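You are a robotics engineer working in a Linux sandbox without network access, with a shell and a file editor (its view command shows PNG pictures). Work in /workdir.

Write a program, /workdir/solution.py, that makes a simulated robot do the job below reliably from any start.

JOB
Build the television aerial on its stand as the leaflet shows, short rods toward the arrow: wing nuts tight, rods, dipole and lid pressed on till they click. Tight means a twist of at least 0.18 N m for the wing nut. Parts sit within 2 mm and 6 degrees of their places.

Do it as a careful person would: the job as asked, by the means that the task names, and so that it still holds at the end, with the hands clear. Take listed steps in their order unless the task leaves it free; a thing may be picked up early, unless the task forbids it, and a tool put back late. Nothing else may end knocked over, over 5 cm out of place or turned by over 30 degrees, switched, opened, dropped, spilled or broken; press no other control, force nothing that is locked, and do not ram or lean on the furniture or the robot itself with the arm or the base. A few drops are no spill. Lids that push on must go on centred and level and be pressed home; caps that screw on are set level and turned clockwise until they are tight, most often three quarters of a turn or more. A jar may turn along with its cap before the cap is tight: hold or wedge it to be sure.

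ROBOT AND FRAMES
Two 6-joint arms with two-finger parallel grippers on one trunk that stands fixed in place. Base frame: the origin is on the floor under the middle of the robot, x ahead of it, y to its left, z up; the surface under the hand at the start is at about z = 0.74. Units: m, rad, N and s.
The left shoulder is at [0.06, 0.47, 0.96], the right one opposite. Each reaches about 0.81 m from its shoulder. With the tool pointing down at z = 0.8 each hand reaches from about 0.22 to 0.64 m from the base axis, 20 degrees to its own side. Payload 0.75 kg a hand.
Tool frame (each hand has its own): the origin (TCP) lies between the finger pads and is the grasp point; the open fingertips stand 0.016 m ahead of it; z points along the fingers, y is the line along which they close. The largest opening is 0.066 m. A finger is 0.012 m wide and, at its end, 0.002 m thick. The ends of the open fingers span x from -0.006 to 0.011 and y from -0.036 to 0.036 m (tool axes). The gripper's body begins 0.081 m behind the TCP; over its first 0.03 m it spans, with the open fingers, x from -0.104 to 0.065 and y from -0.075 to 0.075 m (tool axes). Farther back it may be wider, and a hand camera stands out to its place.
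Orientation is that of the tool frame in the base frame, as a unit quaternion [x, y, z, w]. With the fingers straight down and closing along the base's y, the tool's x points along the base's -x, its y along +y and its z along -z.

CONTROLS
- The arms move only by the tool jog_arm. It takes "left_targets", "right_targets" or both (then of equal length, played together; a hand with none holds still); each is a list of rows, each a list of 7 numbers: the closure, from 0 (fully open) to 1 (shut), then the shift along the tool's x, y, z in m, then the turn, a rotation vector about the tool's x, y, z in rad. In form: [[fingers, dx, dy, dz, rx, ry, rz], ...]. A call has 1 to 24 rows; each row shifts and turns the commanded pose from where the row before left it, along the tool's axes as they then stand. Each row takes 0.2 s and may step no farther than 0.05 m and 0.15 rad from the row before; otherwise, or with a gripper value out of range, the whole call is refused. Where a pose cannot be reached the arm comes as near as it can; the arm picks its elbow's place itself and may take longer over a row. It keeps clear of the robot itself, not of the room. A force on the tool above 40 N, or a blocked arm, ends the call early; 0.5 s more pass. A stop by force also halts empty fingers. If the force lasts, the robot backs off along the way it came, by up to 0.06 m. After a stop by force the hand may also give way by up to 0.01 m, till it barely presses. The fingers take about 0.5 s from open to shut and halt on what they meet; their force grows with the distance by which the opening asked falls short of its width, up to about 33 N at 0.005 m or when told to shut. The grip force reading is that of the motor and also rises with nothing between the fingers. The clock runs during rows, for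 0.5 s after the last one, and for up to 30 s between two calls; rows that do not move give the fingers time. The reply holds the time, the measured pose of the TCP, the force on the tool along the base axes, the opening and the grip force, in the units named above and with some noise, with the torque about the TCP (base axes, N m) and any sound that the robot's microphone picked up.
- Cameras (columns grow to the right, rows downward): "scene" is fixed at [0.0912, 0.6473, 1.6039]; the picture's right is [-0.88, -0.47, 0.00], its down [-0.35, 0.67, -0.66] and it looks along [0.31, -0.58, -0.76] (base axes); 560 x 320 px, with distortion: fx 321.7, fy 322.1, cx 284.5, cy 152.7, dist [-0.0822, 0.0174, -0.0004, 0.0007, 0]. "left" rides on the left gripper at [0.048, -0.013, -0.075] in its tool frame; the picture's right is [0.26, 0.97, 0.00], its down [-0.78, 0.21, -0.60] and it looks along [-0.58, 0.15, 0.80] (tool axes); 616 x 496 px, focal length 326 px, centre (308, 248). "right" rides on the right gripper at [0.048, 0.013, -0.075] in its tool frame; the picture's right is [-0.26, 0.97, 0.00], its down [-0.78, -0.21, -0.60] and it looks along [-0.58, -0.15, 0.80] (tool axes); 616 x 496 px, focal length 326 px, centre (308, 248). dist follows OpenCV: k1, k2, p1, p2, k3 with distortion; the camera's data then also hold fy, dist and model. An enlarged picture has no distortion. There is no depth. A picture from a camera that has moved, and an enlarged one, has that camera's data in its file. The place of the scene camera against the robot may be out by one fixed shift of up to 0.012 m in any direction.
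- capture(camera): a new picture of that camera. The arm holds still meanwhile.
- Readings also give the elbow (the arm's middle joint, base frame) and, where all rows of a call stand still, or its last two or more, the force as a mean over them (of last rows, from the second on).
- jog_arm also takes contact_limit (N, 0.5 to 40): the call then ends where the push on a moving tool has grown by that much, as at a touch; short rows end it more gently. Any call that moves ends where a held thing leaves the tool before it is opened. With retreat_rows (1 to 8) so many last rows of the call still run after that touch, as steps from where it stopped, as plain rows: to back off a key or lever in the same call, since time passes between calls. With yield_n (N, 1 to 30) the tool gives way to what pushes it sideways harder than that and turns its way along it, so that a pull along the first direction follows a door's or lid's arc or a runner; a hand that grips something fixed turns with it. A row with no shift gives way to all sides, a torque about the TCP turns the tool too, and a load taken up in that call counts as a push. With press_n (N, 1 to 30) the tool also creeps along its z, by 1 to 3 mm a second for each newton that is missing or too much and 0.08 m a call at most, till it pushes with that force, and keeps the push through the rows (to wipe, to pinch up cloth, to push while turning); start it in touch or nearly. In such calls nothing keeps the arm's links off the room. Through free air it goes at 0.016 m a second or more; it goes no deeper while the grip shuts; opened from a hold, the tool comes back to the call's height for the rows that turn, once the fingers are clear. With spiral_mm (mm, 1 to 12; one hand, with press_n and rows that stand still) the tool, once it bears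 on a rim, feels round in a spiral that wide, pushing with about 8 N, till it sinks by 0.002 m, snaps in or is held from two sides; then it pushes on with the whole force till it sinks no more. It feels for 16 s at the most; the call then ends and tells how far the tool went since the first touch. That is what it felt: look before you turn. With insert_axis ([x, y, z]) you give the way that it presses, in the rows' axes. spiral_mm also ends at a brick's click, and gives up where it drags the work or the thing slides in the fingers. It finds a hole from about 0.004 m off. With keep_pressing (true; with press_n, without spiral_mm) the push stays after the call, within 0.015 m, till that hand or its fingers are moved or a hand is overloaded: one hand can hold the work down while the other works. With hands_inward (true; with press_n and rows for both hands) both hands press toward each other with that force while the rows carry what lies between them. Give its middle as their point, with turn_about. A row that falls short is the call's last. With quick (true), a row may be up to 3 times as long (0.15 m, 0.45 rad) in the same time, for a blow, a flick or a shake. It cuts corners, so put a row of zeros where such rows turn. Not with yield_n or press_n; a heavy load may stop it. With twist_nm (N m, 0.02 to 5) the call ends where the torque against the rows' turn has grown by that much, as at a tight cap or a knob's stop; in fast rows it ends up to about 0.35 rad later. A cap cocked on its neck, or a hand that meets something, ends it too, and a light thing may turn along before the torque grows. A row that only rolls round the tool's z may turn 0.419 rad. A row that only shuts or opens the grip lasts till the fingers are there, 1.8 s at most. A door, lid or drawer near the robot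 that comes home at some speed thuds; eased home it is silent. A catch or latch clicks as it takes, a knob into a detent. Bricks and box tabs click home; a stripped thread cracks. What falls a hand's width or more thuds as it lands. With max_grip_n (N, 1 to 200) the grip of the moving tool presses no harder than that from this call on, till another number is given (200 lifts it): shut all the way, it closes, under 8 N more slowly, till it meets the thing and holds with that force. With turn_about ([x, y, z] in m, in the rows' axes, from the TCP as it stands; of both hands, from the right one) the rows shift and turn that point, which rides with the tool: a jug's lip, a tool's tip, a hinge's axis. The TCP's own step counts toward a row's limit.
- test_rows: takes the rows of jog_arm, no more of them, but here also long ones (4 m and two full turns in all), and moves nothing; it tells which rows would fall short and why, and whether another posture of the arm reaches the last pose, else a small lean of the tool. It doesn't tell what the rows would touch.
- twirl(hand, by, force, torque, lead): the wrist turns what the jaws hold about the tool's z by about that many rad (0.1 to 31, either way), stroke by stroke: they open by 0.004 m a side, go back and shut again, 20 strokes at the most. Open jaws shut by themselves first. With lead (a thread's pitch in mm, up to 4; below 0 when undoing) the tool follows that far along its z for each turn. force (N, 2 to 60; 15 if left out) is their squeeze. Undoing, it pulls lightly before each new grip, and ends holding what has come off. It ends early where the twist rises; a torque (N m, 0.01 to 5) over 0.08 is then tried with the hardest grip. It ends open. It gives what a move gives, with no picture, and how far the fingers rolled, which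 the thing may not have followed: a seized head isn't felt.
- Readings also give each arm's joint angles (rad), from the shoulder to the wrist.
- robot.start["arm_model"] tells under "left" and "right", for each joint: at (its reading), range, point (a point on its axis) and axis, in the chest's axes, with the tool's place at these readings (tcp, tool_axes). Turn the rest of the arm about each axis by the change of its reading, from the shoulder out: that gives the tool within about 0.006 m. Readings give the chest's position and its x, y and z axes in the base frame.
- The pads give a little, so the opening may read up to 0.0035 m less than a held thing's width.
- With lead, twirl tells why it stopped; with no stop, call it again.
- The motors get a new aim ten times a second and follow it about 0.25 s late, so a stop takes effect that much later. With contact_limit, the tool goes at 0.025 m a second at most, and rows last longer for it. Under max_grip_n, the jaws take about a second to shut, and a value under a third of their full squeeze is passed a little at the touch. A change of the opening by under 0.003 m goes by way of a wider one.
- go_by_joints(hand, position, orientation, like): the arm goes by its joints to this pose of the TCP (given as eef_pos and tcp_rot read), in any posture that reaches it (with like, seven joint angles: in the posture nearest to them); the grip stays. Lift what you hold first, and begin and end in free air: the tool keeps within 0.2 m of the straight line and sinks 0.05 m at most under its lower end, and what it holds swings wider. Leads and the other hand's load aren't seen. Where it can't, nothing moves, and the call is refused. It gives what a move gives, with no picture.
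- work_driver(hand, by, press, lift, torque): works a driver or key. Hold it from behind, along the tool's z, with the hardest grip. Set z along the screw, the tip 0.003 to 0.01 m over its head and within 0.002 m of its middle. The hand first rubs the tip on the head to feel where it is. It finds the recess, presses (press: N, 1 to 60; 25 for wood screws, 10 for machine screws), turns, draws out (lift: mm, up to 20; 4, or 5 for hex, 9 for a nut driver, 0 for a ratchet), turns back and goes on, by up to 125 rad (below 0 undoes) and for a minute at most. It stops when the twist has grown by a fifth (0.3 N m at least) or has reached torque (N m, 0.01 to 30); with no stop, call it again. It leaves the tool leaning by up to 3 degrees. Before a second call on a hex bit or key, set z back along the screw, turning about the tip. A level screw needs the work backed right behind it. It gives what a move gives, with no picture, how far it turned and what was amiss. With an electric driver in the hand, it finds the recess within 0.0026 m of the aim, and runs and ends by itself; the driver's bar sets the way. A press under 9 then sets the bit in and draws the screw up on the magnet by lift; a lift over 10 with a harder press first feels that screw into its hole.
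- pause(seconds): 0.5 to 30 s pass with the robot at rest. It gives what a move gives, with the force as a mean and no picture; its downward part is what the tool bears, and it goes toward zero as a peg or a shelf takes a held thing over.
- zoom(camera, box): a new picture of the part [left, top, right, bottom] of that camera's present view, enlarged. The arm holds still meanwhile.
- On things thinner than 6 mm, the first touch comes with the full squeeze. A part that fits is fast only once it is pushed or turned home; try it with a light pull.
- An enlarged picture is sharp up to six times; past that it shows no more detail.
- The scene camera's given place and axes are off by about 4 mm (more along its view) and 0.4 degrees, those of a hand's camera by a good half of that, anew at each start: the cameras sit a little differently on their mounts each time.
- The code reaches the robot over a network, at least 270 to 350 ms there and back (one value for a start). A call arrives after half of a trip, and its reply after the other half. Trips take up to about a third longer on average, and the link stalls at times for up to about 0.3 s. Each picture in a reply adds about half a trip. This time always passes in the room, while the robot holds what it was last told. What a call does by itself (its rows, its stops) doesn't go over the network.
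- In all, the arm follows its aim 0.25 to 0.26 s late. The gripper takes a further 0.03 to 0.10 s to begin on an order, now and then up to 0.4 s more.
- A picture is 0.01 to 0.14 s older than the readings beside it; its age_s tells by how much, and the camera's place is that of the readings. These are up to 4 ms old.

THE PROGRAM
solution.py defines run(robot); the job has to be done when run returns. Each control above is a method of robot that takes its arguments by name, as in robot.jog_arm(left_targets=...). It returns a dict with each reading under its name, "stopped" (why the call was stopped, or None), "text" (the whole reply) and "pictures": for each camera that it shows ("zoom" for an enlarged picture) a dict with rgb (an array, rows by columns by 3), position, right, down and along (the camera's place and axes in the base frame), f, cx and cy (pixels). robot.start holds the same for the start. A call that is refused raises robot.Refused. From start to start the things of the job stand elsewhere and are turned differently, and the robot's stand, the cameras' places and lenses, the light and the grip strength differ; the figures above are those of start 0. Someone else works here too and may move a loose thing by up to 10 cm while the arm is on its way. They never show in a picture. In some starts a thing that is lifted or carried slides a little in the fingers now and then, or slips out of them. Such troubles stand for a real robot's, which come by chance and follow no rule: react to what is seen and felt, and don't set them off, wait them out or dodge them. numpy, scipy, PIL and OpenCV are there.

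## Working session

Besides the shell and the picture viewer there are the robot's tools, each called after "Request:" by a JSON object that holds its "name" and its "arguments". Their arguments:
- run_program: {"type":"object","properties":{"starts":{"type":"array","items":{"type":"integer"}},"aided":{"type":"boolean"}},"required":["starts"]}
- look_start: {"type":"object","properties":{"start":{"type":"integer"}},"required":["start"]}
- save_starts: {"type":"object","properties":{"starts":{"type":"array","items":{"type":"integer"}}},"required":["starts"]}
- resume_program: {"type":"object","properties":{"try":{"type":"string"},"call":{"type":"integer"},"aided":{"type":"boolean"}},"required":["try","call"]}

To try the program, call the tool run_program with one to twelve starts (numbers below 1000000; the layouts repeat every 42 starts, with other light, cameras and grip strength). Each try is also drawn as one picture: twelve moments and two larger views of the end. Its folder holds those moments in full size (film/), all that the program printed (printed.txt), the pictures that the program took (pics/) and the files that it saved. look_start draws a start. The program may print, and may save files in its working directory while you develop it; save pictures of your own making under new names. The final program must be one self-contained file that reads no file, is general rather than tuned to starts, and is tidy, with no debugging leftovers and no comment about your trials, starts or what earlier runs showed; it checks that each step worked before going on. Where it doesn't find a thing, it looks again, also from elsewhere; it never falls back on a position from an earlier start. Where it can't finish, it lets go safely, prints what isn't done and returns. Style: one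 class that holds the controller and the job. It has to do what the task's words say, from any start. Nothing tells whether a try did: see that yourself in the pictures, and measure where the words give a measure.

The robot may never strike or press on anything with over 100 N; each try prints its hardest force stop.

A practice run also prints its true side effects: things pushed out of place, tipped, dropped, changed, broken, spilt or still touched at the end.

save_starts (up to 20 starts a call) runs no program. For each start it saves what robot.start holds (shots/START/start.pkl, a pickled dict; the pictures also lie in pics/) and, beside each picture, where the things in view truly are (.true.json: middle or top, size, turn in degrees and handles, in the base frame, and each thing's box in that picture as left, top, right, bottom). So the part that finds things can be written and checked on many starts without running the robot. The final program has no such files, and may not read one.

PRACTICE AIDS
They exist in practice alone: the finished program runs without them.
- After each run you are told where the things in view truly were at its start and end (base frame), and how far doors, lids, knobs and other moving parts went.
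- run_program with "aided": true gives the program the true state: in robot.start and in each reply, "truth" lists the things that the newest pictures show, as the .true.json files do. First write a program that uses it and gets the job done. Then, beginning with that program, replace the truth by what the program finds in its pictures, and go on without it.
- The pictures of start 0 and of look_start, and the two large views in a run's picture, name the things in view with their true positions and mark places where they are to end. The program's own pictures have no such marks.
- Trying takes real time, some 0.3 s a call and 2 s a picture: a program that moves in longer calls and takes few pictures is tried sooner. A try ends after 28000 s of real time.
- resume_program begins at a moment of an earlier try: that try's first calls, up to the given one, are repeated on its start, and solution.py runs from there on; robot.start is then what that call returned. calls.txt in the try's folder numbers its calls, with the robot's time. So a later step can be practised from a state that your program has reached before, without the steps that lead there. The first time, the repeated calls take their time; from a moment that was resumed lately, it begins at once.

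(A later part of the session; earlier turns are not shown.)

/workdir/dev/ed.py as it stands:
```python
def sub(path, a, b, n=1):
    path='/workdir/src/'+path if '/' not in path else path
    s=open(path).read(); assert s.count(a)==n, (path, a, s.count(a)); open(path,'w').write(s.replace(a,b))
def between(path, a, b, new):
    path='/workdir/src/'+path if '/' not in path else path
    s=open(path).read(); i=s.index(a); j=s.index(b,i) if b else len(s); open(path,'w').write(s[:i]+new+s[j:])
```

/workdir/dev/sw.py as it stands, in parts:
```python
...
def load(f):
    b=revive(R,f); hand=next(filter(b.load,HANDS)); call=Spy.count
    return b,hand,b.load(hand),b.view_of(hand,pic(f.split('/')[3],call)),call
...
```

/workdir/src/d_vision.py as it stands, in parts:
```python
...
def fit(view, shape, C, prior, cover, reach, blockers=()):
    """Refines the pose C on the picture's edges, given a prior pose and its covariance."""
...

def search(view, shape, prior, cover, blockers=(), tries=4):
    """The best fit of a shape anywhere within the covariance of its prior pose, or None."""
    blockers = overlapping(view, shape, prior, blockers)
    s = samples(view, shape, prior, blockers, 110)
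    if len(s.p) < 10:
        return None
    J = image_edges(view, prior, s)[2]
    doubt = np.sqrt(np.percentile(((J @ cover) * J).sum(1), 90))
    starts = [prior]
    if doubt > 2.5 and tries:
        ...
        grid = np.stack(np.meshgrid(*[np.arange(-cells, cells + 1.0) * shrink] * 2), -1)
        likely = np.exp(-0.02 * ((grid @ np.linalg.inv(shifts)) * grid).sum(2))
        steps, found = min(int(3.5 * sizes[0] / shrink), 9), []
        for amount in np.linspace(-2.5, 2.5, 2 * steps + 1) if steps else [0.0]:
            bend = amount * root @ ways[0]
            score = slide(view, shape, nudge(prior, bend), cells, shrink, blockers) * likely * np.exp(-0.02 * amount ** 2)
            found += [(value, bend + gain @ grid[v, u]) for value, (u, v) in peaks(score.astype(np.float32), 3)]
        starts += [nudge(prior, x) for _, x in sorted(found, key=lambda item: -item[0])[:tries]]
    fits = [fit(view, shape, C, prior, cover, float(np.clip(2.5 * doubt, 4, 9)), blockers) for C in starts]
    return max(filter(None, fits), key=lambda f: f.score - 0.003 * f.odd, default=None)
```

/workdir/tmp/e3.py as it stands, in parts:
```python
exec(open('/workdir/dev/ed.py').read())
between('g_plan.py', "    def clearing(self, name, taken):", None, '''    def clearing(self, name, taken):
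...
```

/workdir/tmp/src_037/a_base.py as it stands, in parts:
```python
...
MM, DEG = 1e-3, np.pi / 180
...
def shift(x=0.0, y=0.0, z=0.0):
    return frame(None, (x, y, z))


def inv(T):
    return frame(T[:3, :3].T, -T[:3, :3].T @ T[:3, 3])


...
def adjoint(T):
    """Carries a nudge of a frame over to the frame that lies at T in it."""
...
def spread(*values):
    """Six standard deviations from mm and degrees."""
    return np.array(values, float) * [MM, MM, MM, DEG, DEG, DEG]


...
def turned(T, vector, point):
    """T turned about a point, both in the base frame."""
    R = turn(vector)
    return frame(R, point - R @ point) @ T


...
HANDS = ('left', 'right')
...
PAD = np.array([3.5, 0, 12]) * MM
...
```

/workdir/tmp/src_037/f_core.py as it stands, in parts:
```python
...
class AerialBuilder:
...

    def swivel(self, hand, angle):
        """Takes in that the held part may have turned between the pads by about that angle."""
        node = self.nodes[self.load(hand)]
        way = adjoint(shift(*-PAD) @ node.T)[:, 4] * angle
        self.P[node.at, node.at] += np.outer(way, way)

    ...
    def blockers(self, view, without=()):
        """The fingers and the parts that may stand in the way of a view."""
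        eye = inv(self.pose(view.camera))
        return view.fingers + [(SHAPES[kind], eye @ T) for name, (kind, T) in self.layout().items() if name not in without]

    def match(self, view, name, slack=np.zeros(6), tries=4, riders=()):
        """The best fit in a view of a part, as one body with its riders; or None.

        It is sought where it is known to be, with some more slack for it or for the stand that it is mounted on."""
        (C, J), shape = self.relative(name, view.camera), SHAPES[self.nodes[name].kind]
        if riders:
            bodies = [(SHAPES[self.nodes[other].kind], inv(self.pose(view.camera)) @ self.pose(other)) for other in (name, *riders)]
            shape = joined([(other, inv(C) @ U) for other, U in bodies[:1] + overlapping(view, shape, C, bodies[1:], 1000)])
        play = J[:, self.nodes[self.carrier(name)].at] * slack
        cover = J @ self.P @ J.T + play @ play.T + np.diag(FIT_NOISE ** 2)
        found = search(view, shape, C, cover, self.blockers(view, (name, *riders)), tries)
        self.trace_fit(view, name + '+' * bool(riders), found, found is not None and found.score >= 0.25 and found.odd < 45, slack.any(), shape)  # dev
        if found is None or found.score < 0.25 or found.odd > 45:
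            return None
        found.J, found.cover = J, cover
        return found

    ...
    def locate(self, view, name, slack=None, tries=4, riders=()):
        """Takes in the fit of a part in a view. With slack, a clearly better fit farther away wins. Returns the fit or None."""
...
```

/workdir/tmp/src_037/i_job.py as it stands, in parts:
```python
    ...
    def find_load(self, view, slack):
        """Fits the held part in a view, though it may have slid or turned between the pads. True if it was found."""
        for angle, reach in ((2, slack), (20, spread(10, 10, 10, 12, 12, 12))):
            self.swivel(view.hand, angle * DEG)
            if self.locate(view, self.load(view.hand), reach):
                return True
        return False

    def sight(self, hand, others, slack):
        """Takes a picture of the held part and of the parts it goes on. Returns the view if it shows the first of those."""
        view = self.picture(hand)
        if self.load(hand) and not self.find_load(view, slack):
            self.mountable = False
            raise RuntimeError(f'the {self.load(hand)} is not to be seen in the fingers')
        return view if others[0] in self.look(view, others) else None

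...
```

```bash
cd /workdir && cat src/g_plan.py && sed -n 1,100p src/h_seek.py && sed -n 242,278p src/i_job.py
```

```text
    # ---- planning
    def layout(self):
        """Each part's kind and pose."""
        return {name: (node.kind, self.pose(name)) for name, node in self.nodes.items() if node.kind}

    def loose(self, kind):
        """The parts of a kind whose place is known and that are yet to be mounted."""
        return [name for name, node in self.nodes.items() if node.kind == kind and name not in self.mounted]

    def obstacles(self, layout, without=None):
        """Points on the robot, the wall and the parts of a layout, without one of them and what is mounted on that."""
        wall = move(self.pose('mat'), WALL) + [0, 1.5 * self.doubt('mat')[1], 0]
        gone = [name for name, node in self.nodes.items() if without and without in (name, node.parent)]
        return np.vstack([ROBOT, wall] + [move(T, CLOUDS[kind]) for name, (kind, T) in layout.items() if name not in gone])

    def foresee(self, index, name):
        """The obstacles as they will be when a step's turn has come for a part, and the pose of what it goes on."""
        layout, used = self.layout(), {name, *self.mounted}
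        del layout[name]
        for k in range(len(self.mounted), index):
            step = self.steps[k]
            other = step.kind if step.kind in SINGLE else k
            if other != name:
                layout[other] = (step.kind, layout[step.on][1] @ step.seats[0])
        return self.obstacles(layout), layout[self.steps[index].on][1]

    def seatings(self, step, fixture, points):
        """The hands and grips with which a step can be done, the best first."""
        options = [Rec(hand=hand, grip=grip, cost=1.5 * seat_option(hand, grip.G, grip.width, step, fixture, points)[0])
                   for hand in HANDS for grip in GRIPS[step.kind] if grip.fits]
        return sorted([o for o in options if o.cost < np.inf], key=lambda o: o.cost + o.grip.cost)

    def free_spots(self, points, depth):
        """Places on the mat within depth of its middle line, each with its distance to the nearest thing that stands or hangs there."""
        spots = move(self.pose('mat'), np.array([(x, y, 0) for x in np.arange(-depth, depth + 0.01, 0.025) for y in np.arange(-0.4, 0.41, 0.025)]))
        clear = cKDTree(points[:, :2]).query(spots[:, :2])[0]
        return spots[clear > 0.022], clear[clear > 0.022]

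    def on_mat(self, kind, T):
        """Whether a part at T has its foot on the mat and keeps off the leaflet behind it."""
        corners = move(inv(self.pose('mat')) @ T, SHAPES[kind].corners)
        foot = corners[corners[:, 2] < corners[:, 2].min() + 0.002]
        return (np.abs(foot[:, :2]) < MAT_SIZE / 2 - 0.015).all() and np.abs(corners[:, 0]).max() < MAT_SIZE[0] / 2 + 0.01

    def staging(self, kind, hand, G, width, now, then, seatings):
        """Where and how to set a held part down, the more upright the better."""
        stages = (self.stage_for(kind, hand, G, width, way, now, then, seatings) for way in righting(kind, G, width)[:3])
        return next(filter(None, stages), None)

    def stage_for(self, kind, hand, G, width, setting, now, then, seatings):
        """Where to set a held part down so that it is easy to take up again, if possible straight for its step.

        now and then are the obstacles at the two times."""
        held, lands = setting.held, setting.lands
        spots, clear = self.free_spots(np.vstack([now, then]), 0.1 if tilt(inv(held) @ lands) > 0.05 else 0.15)
        stretch = {h: (np.maximum(np.linalg.norm(spots[:, :2] - SHOULDER[h][:2], axis=1) - 0.5, 0) / 0.06) ** 2 for h in HANDS}
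        handy = [grip for grip in sorted(GRIPS[kind], key=lambda grip: lean(lands @ grip.G)) if lean(lands @ grip.G) < 53 * DEG]
        righters = [Rec(hand=h, grip=grip, cost=2.0) for grip in handy if lean(grip.G) < 48.5 * DEG for h in HANDS]
        anyhow = [Rec(hand=hand, grip=grip, cost=5.0 if tilt(lands) < 0.1 else 15.0) for grip in handy[:16]]
        for takers in filter(None, ((seatings if tilt(lands) < 0.1 else righters)[:12], anyhow)):
            rank = stretch[hand] + np.min([stretch[s.hand] for s in takers[:6]], 0) + np.maximum(0.06 - clear, 0) / 0.02
            found = []
            for k in np.argsort(rank)[:70]:
                near = [p[np.abs(p - spots[k]).max(1) < 0.32] for p in (now, then)]
                stages = [frame(rz(a), spots[k]) for a in heading(self.pose('mat')) + np.arange(12) * 30 * DEG]
                stages = [S for S in stages if self.on_mat(kind, S @ lands)]
                rough = [effort(hand, S @ held @ G) + min(s.cost + effort(s.hand, S @ lands @ s.grip.G) for s in takers) for S in stages]
                for cost, S in sorted(zip(rough, stages), key=lambda item: item[0])[:5]:
                    room = min(distance(SHAPES[kind], move(inv(S @ lands), p)) for p in near) if cost < np.inf else 0
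                    cost = posture_cost(hand, S @ held @ G, width + 0.008, near[0]) if room > 0.012 else np.inf
                    way = direct_way(kind, S @ lands, near[1], takers) if cost < np.inf else None
                    if way:
                        found.append(Rec(cost=setting.cost + cost + way.cost + (0.03 - room) / 0.01 + 0.3 * rank[k], T=S @ held, lands=S @ lands))
                        break
                if len(found) == 4:
                    break
            if found:
                return min(found, key=lambda o: o.cost)
        return None

    def staged_way(self, kind, T, now, then, seatings):
        """The best pick of a part at T for setting it down at a better place."""
        picks, found = list(transfer_picks(kind, T, now)), []
        picks = picks or list(transfer_picks(kind, T, now, bold=True))
        righted = lambda option: min((way.cost for way in righting(kind, option.G, option.grip.width)), default=np.inf)
        for option in sorted(sorted(picks, key=lambda o: o.cost)[:40], key=lambda o: o.cost + righted(o))[:6]:
            stage = self.staging(kind, option.hand, option.G, option.grip.width, now, then, seatings)
            if stage:
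                found.append(Rec(**{**vars(option), 'cost': option.cost + stage.cost + 3, 'stage': stage}))
            if len(found) == 2:
                break
        return min(found, key=lambda o: o.cost, default=None)

    def best_way(self, step):
        """The part to take next for a step, and how: straight to its seat, or to a better place first."""
        layout, names = self.layout(), self.loose(step.kind)
        seat = (layout[step.on][1] @ step.seats[0])[:3, 3]
        names = [name for name in names if norm(layout[name][1][:3, 3] - seat) < 0.02] or names
        points = {name: self.obstacles(layout, name) for name in names}
        seatings = self.seatings(step, layout[step.on][1], points[names[0]] if len(names) == 1 else self.obstacles(layout))
        ways = {name: direct_way(step.kind, layout[name][1], points[name], seatings) for name in names}
        for name in sorted(names, key=lambda n: tilt(layout[n][1])):
            if min(way.cost if way else np.inf for way in ways.values()) > seatings[0].cost + 7 + 3 * self.transfers:
                staged = self.staged_way(step.kind, layout[name][1], points[name], points[name], seatings)
                ways[name] = min(filter(None, (ways[name], staged)), key=lambda way: way.cost, default=None)
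        return min(((name, way) for name, way in ways.items() if way), key=lambda item: item[1].cost, default=(names[0], None))

    def clearing(self, name, taken):
        """How to move a part aside now, if it is hard to reach once the part that is to be taken has been mounted,
        and will be harder than now by then or by its own turn."""
        step, layout = self.step(), self.layout()
        kind, T = layout[name]
        after = {**layout, taken: (step.kind, layout[step.on][1] @ step.seats[0])}
        if all(s.kind != kind for s in self.steps[len(self.mounted):]):  # dev
            return None  # dev
        if distance(SHAPES[step.kind], move(inv(after[taken][1]) @ T, CLOUDS[kind]), 0.2) >= 0.2:
            return None
        later = easiest_pick(kind, T, self.obstacles(after, name))
        if later < 3:
            return None
        index = max(k for k, s in enumerate(self.steps) if s.kind == kind)
        now, (then, fixture) = self.obstacles(layout, name), self.foresee(index, name)
        if easiest_pick(kind, T, now) > min(max(later, easiest_pick(kind, T, then)) - 1, 20):
            return None
        return self.staged_way(kind, T, now, then, self.seatings(self.steps[index], fixture, then))

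    # ---- finding the parts
    def keep(self, view, number, close=False):
        """Gives a view a frame of its own, so that it stays of use when the hand has moved on."""
        self.add(f'view {number}', view.camera, np.eye(4), np.full(6, 1e-6))
        view.camera, view.close = f'view {number}', close
        self.attach(view.camera, None)
        return view

    def enter(self, name, kind, T):
        """Enters a part that lies about at T."""
        self.add(name, None, T, np.ones(6), kind=kind)
        self.P[self.nodes[name].at, self.nodes[name].at] = lying_doubt(kind, T, 30)

    def forget(self, name):
        self.lost_at = self.pose(name)[:3, 3]
        self.attach(name, None)
        self.nodes[name].kind = None

    def ground(self, name):
        """Takes in that a part lies flat, if its foot is clearly on the mat or clearly beside it."""
        kind, T = self.nodes[name].kind, self.pose(name)
        rest = max(RESTS[kind], key=lambda U: U[2, :3] @ T[2, :3])
        flat = frame(turn(np.cross(T[:3, :3] @ rest[2, :3], UP)) @ T[:3, :3], T[:3, 3])
        corners = move(inv(self.pose('mat')) @ flat, SHAPES[kind].corners)
        beyond = (np.abs(corners[corners[:, 2] < corners[:, 2].min() + 0.003, :2]) - MAT_SIZE / 2).max(1)
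        if rest[2, :3] @ T[2, :3] > 0.95 and (beyond.max() < -0.006 or beyond.min() > 0.006):
            height = (MAT if beyond.max() < 0 else TABLE) - lowest(SHAPES[kind], flat)
            if abs(height) < 0.005:
                D, J = self.relative(name, None)
                A = adjoint(inv(frame(D[:3, :3])))
                H = A.T @ np.diag(1 / spread(1e3, 1e3, 0.6, 0.4, 0.4, 1e3) ** 2) @ A
                self.update(J, H, H @ offset(D, lifted(flat, height)))

    def shown(self, view, points):
        """The share of some points (base frame) that lie in the free area of a view."""
        uv = np.rint(project(view, move(inv(self.pose(view.camera)), points))).astype(int)
        uv = uv[((uv >= 0) & (uv < view.size)).all(1)]
        return view.free[uv[:, 1], uv[:, 0]].sum() / len(points)

    def distrust(self, kind, place):
        """How much more it takes to believe in a part at a place: where one was not borne out before, or where print looks like a nut."""
        printed = kind == 'nut' and (np.abs(move(inv(self.pose('mat')), place)[:2] - LABEL) < LABEL_SIZE / 2).all()
        return 0.3 * printed + 0.08 * sum(other == kind and norm((place - there)[:2]) < 0.025 for other, there in self.refuted)

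    def weigh(self, views, kind, T, seen_in):
        """How far all the views bear out that a part lies at T, as it was seen in one of them."""
        (first, K), option = self.chain(seen_in.camera), Rec(kind=kind, T=T, seen_in=seen_in, views=[], close=False)
        option.evidence = -self.distrust(kind, T[:3, 3])
        for view in views:
            shown = self.shown(view, move(T, CLOUDS[kind]))
            if shown > 0.3:
                camera, J = self.chain(view.camera)
                C = inv(camera) @ T
                J = adjoint(inv(first) @ T) @ K - adjoint(C) @ J
                found = search(view, TELLING[kind], C, J @ self.P @ J.T + np.diag(spread(2, 2, 3, 3, 3, 2) ** 2), view.blockers, 2)
                value = found.score * likeness(view, kind, found.C) - 0.004 * found.odd if found else 0
                value *= 1 if tilt(T) < 0.5 else 0.9 if tilt(T) < 2 else 0.8
                option.evidence += shown * (value - 0.22) * (2 if view.close else 1)
                option.close |= view.close
                option.views += [view] * (value > 0.25 and view is not seen_in)
        return option

    def spots(self, views, kinds, only=None):
        """Where the views show something like the mark of a missing part of those kinds, first where they agree best."""
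        kind = next(filter(self.missing, kinds), None)
        if kind is None:
            return []
        for view in views:
            view.blockers = self.blockers(view)
            view.free = ~silhouette(view, view.blockers, 4)
        found = [patches(view, self.pose(view.camera), kind, view.free) for view in views]
        for spot in itertools.chain(*found):
            values = [max((other.value for other in others if norm(other.place - spot.place) < 0.02), default=0)
                      for view, others in zip(views, found) if self.shown(view, spot.place[None])]
            spot.kinds, spot.rank = kinds, spot.value + (kind != 'boom') * 3 * sum(values) / (len(values) + 1) - 3 * self.distrust(kind, spot.place)
        wanted = [spot for spot in itertools.chain(*found) if (only is None or any(spot.view is view for view in only))
                  and (np.abs(move(inv(self.pose('mat')), spot.place)[:2]) < WORK_AREA).all()]
        return sorted(wanted, key=lambda spot: -spot.rank)

    def missing(self, kind):
        names = [kind] if MARKS[kind].count == 1 else [f'{kind} {k + 1}' for k in range(MARKS[kind].count)]
        return [name for name in names if name not in self.nodes or not self.nodes[name].kind]

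    def accept(self, option):
        """Enters a part that was found, unless another thing is in its place or it turns out to float or to be sunk."""
        kind, name = option.kind, self.missing(option.kind)[0]
        if distance(SHAPES[kind], move(inv(option.T), self.obstacles(self.layout()))) < -0.002:
            return False
        self.enter(name, kind, option.T)
        for view in [option.seen_in] + option.views:
            self.locate(view, name, tries=0 if view is option.seen_in else 3)
        log('accepted', name, round(option.evidence, 2), brief(self.pose(name)), len(option.views), 'low', round(lowest(SHAPES[kind], self.pose(name)) * 1e3))  # dev
        if not option.close and not TABLE - 0.007 < lowest(SHAPES[kind], self.pose(name)) < MAT + 0.007:
            self.nodes[name].kind = None
            return False
        self.ground(name)
        return True

    def explain(self, views, spot, kinds):
    def screw(self, name, step):
        """Screws a nut that sits on its stud down till it is tight. False if it has come off."""
        seat, tight, misses = lambda: (self.pose(step.on) @ lifted(step.seats[0], -step.thread))[:3, 3], False, 0
        others = self.fixture(step, seat())
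        way = min(filter(None, (turning_way(hand, seat(), self.obstacles(self.layout(), name)) for hand in HANDS)), key=lambda way: way.cost)
        hand, planned = way.hand, seat()
        log('SCREW', name, hand, 'cost', round(way.cost, 1), 'room', round(way.room * 1e3, 1), 'lean', round(lean(way.T) / DEG))  # dev
        middle = lambda: shift(*(seat() - planned)) @ way.T
        goal = lambda back=0.0: backed(rolled(middle(), 0), back)
        self.park(OTHER[hand])
        for _ in range(7):
            self.travel(hand, self.joints_for(hand, backed(rolled(middle(), (0, 1.3, -1.3)[misses]), 0.03)), CLEAR)
            self.loosen('stand', 3 * SLIDING)
            view = self.sight(hand, others, None)
            if view is None:
                self.shifted = True
                raise RuntimeError(f'the {step.on} is not where it was')
            height = self.find_nut(view, name, step)
            log('NUT', name, height and round(height * 1e3, 1), tight); show_truth(self, hand, 'nut', 'stand')  # dev
            misses = misses + 1 if height is None else 0
            if misses > 2 and not tight:
                self.forget(name)
            if misses > 2 or (tight and not misses and height < 0.0035):
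                return tight
            if misses:
                continue
            self.glide(hand, goal(0.012))
            self.look(self.picture(hand), others + [name])
            self.glide(hand, goal(0.003))
            self.settle(hand, goal(0.003), 0.001)
            self.glide(hand, goal())
            tight = self.spin(hand, name, middle())
            self.relax(hand)
            self.set_fingers(hand, CLEAR)
            self.glide(hand, backed(self.pose(hand), 0.03))
        raise RuntimeError(f'the {name} does not get tight')
```

```bash
cd /workdir && cat src/e_spot.py | sed -n 1,171p; cat dev/tk6.py
```

```text
# ---------------------------------------------------------------- telling the parts in a picture
def rest_poses(kind):
    """The ways in which a part can lie on a level surface (z = 0), upright first."""
    poses = [grounded(kind, np.eye(3))]
    for R in {'stand': (), 'boom': (), 'dipole': (ry(1.5), rx(3.1))}.get(kind, (rx(1.5), rx(-1.5), ry(1.5), ry(-1.5), ry(0.8), ry(-0.8), rx(3.1))):
        T = resting(kind, R)
        twins = [T[2, :3]] + [T[2, :3] * [-1, -1, 1]] * (kind != 'bracket')
        if T[2] @ np.append(np.array(MIDDLES[kind]) * MM, 1) < 0.03 and all(U[2, :3] @ up < 0.98 for U in poses for up in twins):
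            poses.append(T)
    return poses


def mark(colour, size, count=1, point=None):
    """How a part catches the eye: by a patch of that colour and size (mm), at its middle or at a point."""
    return Rec(colour=colour, size=size * MM, count=count, point=point)


MARKS = {'stand': mark('white', 30, point=(122, 0, 8.5)), 'dipole': mark('white', 45), 'lid': mark('orange', 45), 'clamp': mark('brass', 30),
         'boom': mark('long', 15), 'balun': mark('green', 30), **{colour: mark(colour, 17, 2) for colour in ('red', 'yellow', 'green')},
         'bracket': mark('black', 35), 'reflector': mark('black', 17, 3), 'nut': mark('busy', 18, 3)}
FAMILIES = [('lid',), ('dipole', 'stand'), ('red',), ('yellow', 'clamp'), ('green', 'balun'), ('reflector', 'bracket'), ('boom',), ('nut',)]
SURVEY = ((0.4, 0.05), (0.57, 0.1), (0.38, 0.28), (0.58, 0.32), (0.4, 0.52), (0.6, 0.52))
TELLING = {**SHAPES, 'boom': assemble(boom_shape(0.05))}
BOOM_TWINS = [frame(rz(a), (x * MM, 0, 0)) for x, a in ((55, 0), (-55, 0), (0, np.pi), (26, np.pi), (55, np.pi), (-55, np.pi))]
LABEL, LABEL_SIZE = np.array([-0.161, 0.405]), np.array([0.036, 0.09])
RESTS = {kind: rest_poses(kind) for kind in MARKS}
HUES = {'red': (-20, 11), 'orange': (11, 33), 'yellow': (31, 68), 'green': (80, 165), 'blue': (192, 232)}


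@cached(18)
def colour_map(view, colour):
    """From 0 to 1, how far each pixel is of a colour, or busy with corners."""
    hue, saturation, value = cv2.split(cv2.cvtColor(view.rgb.astype(np.float32) / 255, cv2.COLOR_RGB2HSV))
    if colour == 'busy':
        level = np.sqrt(np.maximum(cv2.cornerMinEigenVal(cv2.GaussianBlur(value, (0, 0), 0.7), 7), 0)) / 0.05
    elif colour == 'silver':
        level = cv2.dilate(np.minimum((value - 0.35) / 0.15, (0.4 - saturation) / 0.1), np.ones((3, 3), np.uint8))
    elif colour == 'brass':
        level = np.maximum(colour_map(view, 'yellow'), (view.rgb[..., 0] - 175.0) / 30)
    elif colour == 'white':
        level = np.minimum((value - 0.45) / 0.35, (0.4 - saturation) / 0.15)
    elif colour == 'black':
        level = np.minimum((0.66 - value) / 0.18, np.where(np.abs(hue - 212) < 25, (0.3 - saturation) / 0.1, (0.16 - saturation * value) / 0.06))
    else:
        low, high = HUES[colour]
        level = np.minimum((saturation - 0.2) / 0.15, (value - 0.1) / 0.1) * ((hue - low) % 360 < high - low)
    return level.clip(0, 1).astype(np.float32)


def silhouette(view, bodies, grow=2):
    """Which pixels some shapes cover."""
    mask = np.zeros(view.rgb.shape[:2], np.uint8)
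    for shape, C in bodies:
        for solid in shape.solids:
            corners = move(C, solid.corners)
            if corners[:, 2].max() > 0.01:
                corners[:, 2] = np.maximum(corners[:, 2], 0.01)
                cv2.fillConvexPoly(mask, cv2.convexHull(np.rint(project(view, corners)).astype(np.int32)), 1)
    return cv2.dilate(mask, np.ones((2 * grow + 1,) * 2, np.uint8)) > 0


def on_plane(view, camera, uv, height):
    """Where the rays through pixels meet a level plane."""
    rays = np.c_[(np.reshape(uv, (-1, 2)) - view.c) / view.f, np.ones(np.size(uv) // 2)] @ camera[:3, :3].T
    return camera[:3, 3] + rays * (height - camera[2, 3]) / np.minimum(rays[:, 2:], -0.05)


def mat_view(view, C):
    """A view that shows only the mat, which lies about at C, in white; or None."""
    blue = (colour_map(view, 'blue') > 0.5) & ~silhouette(view, view.fingers)
    rows, columns = np.nonzero(cv2.morphologyEx(blue.astype(np.uint8), cv2.MORPH_OPEN, np.ones((3, 3), np.uint8)))
    uv = np.c_[columns, rows]
    uv = uv[(np.abs(on_plane(view, inv(C), uv, 0)[:, :2]) < MAT_SIZE / 2 + 0.05).all(1)]
    if len(uv) < 3000:
        return None
    image = cv2.fillConvexPoly(np.zeros(view.rgb.shape, np.uint8), cv2.convexHull(uv.astype(np.int32)), (255, 255, 255))
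    return Rec(**{**vars(view), 'rgb': image})


def within_reach(points):
    return (points[:, 0] > 0.2) & (np.min([np.linalg.norm(points[:, :2] - SHOULDER[hand][:2], axis=1) for hand in HANDS], 0) < 0.8)


def patches(view, camera, kind, free):
    """The clearest patches like a part's mark in the free area of a picture: strength, place in the picture and on the table."""
    mark = MARKS[kind]
    if mark.colour == 'long':
        lines = cv2.createLineSegmentDetector().detect(cv2.cvtColor(view.rgb, cv2.COLOR_RGB2GRAY))[0]
        lines = np.zeros((0, 2, 2)) if lines is None else lines.reshape(-1, 2, 2).clip(0, view.size - 1)
        found = [(norm(b - a) / 300, (a + b) / 2) for a, b in lines if free[tuple(((a + b) / 2).astype(int)[::-1])]]
    else:
        sigma, level = 0.3 * mark.size * view.f / (camera[2, 3] - MAT), colour_map(view, mark.colour)
        around = cv2.blur(level * np.maximum(free, np.float32(0.3)), (int(8 * sigma) | 1,) * 2)
        found = peaks(cv2.GaussianBlur(level * free, (0, 0), sigma) - around, 60)
    spots = [Rec(value=value, view=view, uv=uv, place=on_plane(view, camera, uv, MAT + 0.015)[0]) for value, uv in found if value > 0.15]
    return [spot for k, spot in enumerate(spots)
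            if within_reach(spot.place[None])[0] and all(norm(spot.place - other.place) > 0.015 for other in spots[:k])]


def bearings(view, camera, uv, radius, free):
    """The three directions on the table in which most edges run around a pixel."""
    (x0, y0), (x1, y1) = np.maximum(uv - radius, 0).astype(int), (uv + radius + 1).astype(int)
    gx, gy = [g[y0:y1, x0:x1].sum(2) * free[y0:y1, x0:x1] for g in slopes(view, 1.5)]
    sizes = np.hypot(gx, gy)
    votes = np.bincount((np.arctan2(gx, -gy) / DEG % 180).astype(int).ravel() % 180, (sizes / (sizes + 30)).ravel() ** 2, 180)
    votes = np.convolve(np.tile(votes, 3), [1, 2, 3, 4, 3, 2, 1], 'same')[170:370].astype(np.float32)
    angles = [(k - 9.5) * DEG for _, (k, _) in peaks(cv2.dilate(votes[None], np.ones((1, 1))), 12) if 10 <= k < 190][:3]
    ways = [np.diff(on_plane(view, camera, [uv, uv + [np.cos(a), np.sin(a)]], MAT), axis=0)[0] for a in angles]
    return [math.atan2(y, x) for x, y, _ in ways]


def guesses(spot, camera, kind, free):
    """The poses worth trying for a part at a spot."""
    mark, view = MARKS[kind], spot.view
    yaws = bearings(view, camera, spot.uv, (0.012 if kind == 'boom' else 0.055) * view.f / (camera[2, 3] - MAT), free)
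    yaws = np.arange(6) * np.pi / 12 if kind == 'nut' else yaws[:1 if kind == 'boom' else 3]
    poses = []
    for rest in RESTS[kind]:
        point = move(rest, np.array(mark.point or MIDDLES[kind]) * MM)
        place = on_plane(view, camera, spot.uv, MAT + point[2])[0]
        quarters = (0, 2) if kind == 'boom' else (0, 1) if tilt(rest) < 0.1 and kind not in ('stand', 'bracket') else range(4)
        poses += [frame(rz(yaw + k * np.pi / 2), place) @ shift(x) @ shift(*-point) @ rest
                  for yaw in yaws for k in quarters for x in (np.arange(-0.28, 0.29, 0.025) if kind == 'boom' else (0,))]
    return poses


def likeness(view, kind, C):
    """From 0 to 1, how well the colours of a picture agree with a part at C."""
    colour, solids = MARKS[kind].colour, SHAPES[kind].solids
    area = lambda chosen, grow=0: silhouette(view, [(Rec(solids=chosen), C)], grow) & view.free
    body, tubes = (solids[:3], solids[3:]) if kind in ROD_LENGTHS else (solids, [])
    inside, around = area(body), area(body, 8) & ~area(body, 3)
    if inside.sum() < 10 or around.sum() < 10:
        return 0.5
    if colour in ('white', 'long', 'busy'):
        agreement = [2 - 2.2 * sum(colour_map(view, hue)[inside].mean() for hue in HUES)]
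    else:
        contrast = colour_map(view, colour)[inside].mean() - colour_map(view, 'yellow' if colour == 'brass' else colour)[around].mean()
        agreement = [(3 if kind == 'balun' else 2.2) * contrast]
    agreement += [2.5 * colour_map(view, 'silver')[mask].mean() - 0.3 for mask in (area([tube]) for tube in tubes) if mask.sum() > 30]
    return float(np.clip(min(agreement), 0, 1))


def lying_doubt(kind, T, sideways):
    """The covariance of a part that lies about at T, give or take some mm sideways. A small foot may lean on the mat's edge."""
    A, leaning = adjoint(frame(T[:3, :3])), 9 if kind in SMALL or kind in ROD_LENGTHS else 3
    return A @ np.diag(spread(sideways, sideways, 5, leaning, leaning, 5) ** 2) @ A.T


def matches(view, camera, kind, poses, blockers):
    """The poses (base frame) of the best upright and the best other fit of a part near any of the given ones."""
    eye, shape, ranked = inv(camera), TELLING[kind], []
    point, shrink = np.array(MARKS[kind].point or MIDDLES[kind]) * MM, 2 if kind in ('nut', 'boom') else 3
    cells = int(np.ceil((0.008 + 0.35 * MARKS[kind].size) * view.f / (camera[2, 3] - MAT) / shrink))
    for T in poses:
        for value, cell in peaks(slide(view, shape, eye @ T, cells, shrink), 1):
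            middle = move(T, point)
            moved = on_plane(view, camera, project(view, move(eye, middle)) + (cell - cells) * shrink, middle[2])[0] - middle
            ranked.append((value, shift(*moved) @ T))
    ranked = [T for _, T in sorted(ranked, key=lambda item: -item[0])]
    best = []
    for starts in ([T for T in ranked if tilt(T) < 0.1], [T for T in ranked if tilt(T) >= 0.1]):
        fits = []
        for T in starts[:4]:
            found = fit(view, shape, eye @ T, eye @ T, lying_doubt(kind, T, 8), 7, overlapping(view, shape, eye @ T, blockers))
            if found and found.score > 0.2:
                fits.append((found.score * likeness(view, kind, found.C) - 0.004 * found.odd, camera @ found.C))
        best += sorted(fits, key=lambda item: -item[0])[:1]
    return [T for value, T in best if value > max(0.18, 0.85 * best[0][0])]
exec(open('/workdir/dev/tk3.py').read())
def rod2(half,w=0.6):
    return assemble(box(-7,7,-11.1,11.1,9.1,23,1.3,w=2)+legs(7,9.1)+tube((0,0,9.1),(0,0,4.5),1.9,w,ends=(0,0),vague=0.3)
        +[p for s in (-1,1) for p in tube((0,s*11.1,16),(0,s*half,16),4.95,ends=(1,5),vague=0.7)])
def rolls2(d):
    out=[]; S=rod2(ROD_LENGTHS[d.kind]); v=d.v
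    for k in range(4):
        T=d.T@shift(z=0.016)@frame(ry(k*np.pi/2))@shift(z=-0.016)
        ax=T[:3,1]; roll=math.atan2(-T[2,0],T[2,2]); T=T@shift(z=0.016)@frame(ry(-wrap(roll,np.pi/2)))@shift(z=-0.016)
        C=inv(d.cam)@T
        A=adjoint(shift(z=-0.016)); cover=A@np.diag(spread(1.5,1.5,1.5,2,3,1)**2)@A.T
        f=fit(v,S,C,C,cover,7,v.fingers)
        ins=silhouette(v,[(Rec(solids=S.solids[:-2]),f.C)],0)&v.free
        px=norm(move(f.C,np.array([0,0,0.016])))/v.f*1e3
        out.append((round(tilt(T)/DEG/90)*90,f.score,f.length*px,(colour_map(v,MARKS[d.kind].colour)[ins]-0.5).sum()*px**2,k))
    return out
F=[rolls2(d) for d in D]; pickle.dump(F,open('/workdir/tmp/F.pkl','wb'))
for s0,we,wr in ((0.2,1,0),(0.2,0,1),(0.15,1,1),(0.2,1,1),(0.3,1,1),(0.2,0.5,1),(0.2,1,2)):
    M=[]
    for d,r in zip(D,F):
        val=[(we*L*(sc-s0)+wr*reg,t,k) for t,sc,L,reg,k in r]
        good=max(v for v,t,k in val if t==truth(d)); M.append((round(float(good-max(v for v,t,k in val if t!=truth(d)))),d.tag,truth(d)))
    M.sort(); print(s0,we,wr,'up',[m[:2] for m in M if m[2]==0][:3],'side',[m[:2] for m in M if m[2]==90][:2],'down',[m[0] for m in M if m[2]==180])
```

```bash
cd /workdir && cat > tmp/e1.py <<'EOF'
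exec(open('/workdir/dev/ed.py').read())
# 1. swivel starts
sub('src/d_vision.py', '''def search(view, shape, prior, cover, blockers=(), tries=4):
    """The best fit of a shape anywhere within the covariance of its prior pose, or None."""''',
'''def search(view, shape, prior, cover, blockers=(), tries=4, others=()):
    """The best fit of a shape anywhere within the covariance of its prior pose, also from some other poses; or None."""''')
sub('src/d_vision.py', '''for C in starts]
    return max(''', '''for C in starts]
    fits += [fit(view, shape, C, prior, cover, 6.0, blockers) for C in others]
    return max(''')
sub('src/f_core.py', '''    def swivel(self, hand, angle):''', '''    def swivels(self, name, cover):
        """The poses in the tool's frame into which a part may have turned, if it is held."""
        node = self.nodes[name]
        way = adjoint(inv(shift(*-PAD) @ node.T))[4]
        count = min(int(2.5 * math.sqrt(way @ cover @ way) / (3 * DEG)), 14) * (node.parent in HANDS)
        return [turned(node.T, [0, 3 * DEG * k, 0], PAD) for k in range(-count, count + 1) if k]

    def swivel(self, hand, angle):''')
sub('src/f_core.py', '''        found = search(view, shape, C, cover, self.blockers(view, (name, *riders)), tries)''',
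'''        others = [C @ inv(self.nodes[name].T) @ T for T in self.swivels(name, cover)]
        found = search(view, shape, C, cover, self.blockers(view, (name, *riders)), tries, others)''')
between('src/i_job.py', '''        for angle, reach in ((2, slack), (20,''', '''    def sight(''', '''        name = self.load(view.hand)
        self.swivel(view.hand, 2 * DEG)
        found = self.match(view, name) if self.clarity else None
        if self.clarity and (not found or found.score < 0.7 * self.clarity):
            self.swivel(view.hand, 20 * DEG)
            slack = spread(10, 10, 10, 12, 12, 12)
        found = self.locate(view, name, slack)
        self.clarity = found.score if found else 1.0
        return bool(found)

''')
EOF
sed -n '/^def between/,/^$/p' dev/ed.py; grep -n "^def turned" -A4 src/a_base.py; grep -n "^def nudge" -A4 src/a_base.py; grep -n "^def wrap" -A3 src/a_base.py; grep -n "^def adjoint" -A6 src/a_base.py; cat dev/tk3.py | head -30; python3 dev/tk6.py
```

```text
def between(path, a, b, new):
    path='/workdir/src/'+path if '/' not in path else path
    s=open(path).read(); i=s.index(a); j=s.index(b,i) if b else len(s); open(path,'w').write(s[:i]+new+s[j:])
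127:def turned(T, vector, point):
128-    """T turned about a point, both in the base frame."""
129-    R = turn(vector)
130-    return frame(R, point - R @ point) @ T
131-
77:def nudge(T, x):
78-    """T after a shift x[:3] and a turn x[3:] in its own axes."""
79-    return T @ frame(turn(x[3:]), x[:3])
80-
81-
110:def wrap(angle, period=2 * np.pi):
111-    return (angle + period / 2) % period - period / 2
112-
113-
88:def adjoint(T):
89-    """Carries a nudge of a frame over to the frame that lies at T in it."""
90-    R, (x, y, z) = T[:3, :3].T, T[:3, 3]
91-    A = np.zeros((6, 6))
92-    A[:3, :3] = A[3:, 3:] = R
93-    A[:3, 3:] = R @ np.array([[0, z, -y], [-z, 0, x], [y, -x, 0]])
94-    return A
exec(open('/workdir/dev/tk2.py').read())
SIDE_=['12/%d'%c for c in (980,1029,1053,1091,1115,1251,1407,1422,1437)]+['15/%d'%c for c in (1034,1048,1067,1242,1262,1282)]+['9/%d'%c for c in (1196,1347,1361,1379,1395,1410)]
DOWN_=['9/%d'%c for c in (1430,1571,1675,1822)]
D=[d for d in D if d.tag not in ('14/1039','5/1083')]
def clip(leg=9.1,pin=7.5,w=1):
    return assemble(box(-7,7,-11.1,11.1,9.1,23,1.3)+[p for s in (-1,1) for p in prism([(s*11.1,9.1-leg),(s*9.7,9.1-leg),(s*7.9,10.7-leg),(s*7.9,9.1),(s*11.1,9.1)],-7,7,'x',w=w)]
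        +tube((0,0,9.1),(0,0,9.1-pin),2.2,w,ends=(0,0.5))+[p for s in (-1,1) for p in tube((0,s*11.1,16),(0,s*40,16),4.95,0.3,ends=(0,0),vague=0.7)])
def rolls(d,shape):
    out=[]
    for k in range(4):
        T=d.T@shift(z=0.016)@frame(ry(k*np.pi/2))@shift(z=-0.016); C=inv(d.cam)@T
        A=adjoint(shift(z=-0.016)); cover=A@np.diag(spread(1.5,1.5,1.5,2,6,1)**2)@A.T
        f=fit(d.v,shape,C,C,cover,7,d.v.fingers); out.append((T,f))
    return out
def truth(d): return 90 if d.tag in SIDE_ else 180 if d.tag in DOWN_ else 0
0.2 1 0 up [(-24, '9/1128'), (-20, '15/1305'), (-18, '2/1180')] side [(-14, '12/1115'), (-11, '12/1029')] down [-14, -4, 2, 28]
0.2 0 1 up [(-9, '2/975'), (-8, '19/969'), (-5, '19/1057')] side [(-2, '12/1091'), (15, '12/980')] down [28, 53, 59, 69]
0.15 1 1 up [(-1, '2/975'), (3, '19/1057'), (15, '7/1274')] side [(6, '12/1091'), (20, '12/1029')] down [14, 55, 56, 96]
0.2 1 1 up [(-2, '2/975'), (3, '19/1057'), (17, '7/1274')] side [(5, '12/1091'), (17, '12/1029')] down [14, 54, 55, 96]
0.3 1 1 up [(-5, '2/975'), (2, '19/1057'), (21, '19/830')] side [(4, '12/1091'), (11, '12/1029')] down [13, 54, 54, 96]
0.2 0.5 1 up [(-6, '2/975'), (-1, '19/1057'), (7, '19/830')] side [(1, '12/1091'), (26, '12/1053')] down [21, 53, 57, 82]
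0.2 1 2 up [(-11, '2/975'), (-2, '19/1057'), (15, '19/830')] side [(3, '12/1091'), (52, '12/1053')] down [42, 107, 114, 165]
```

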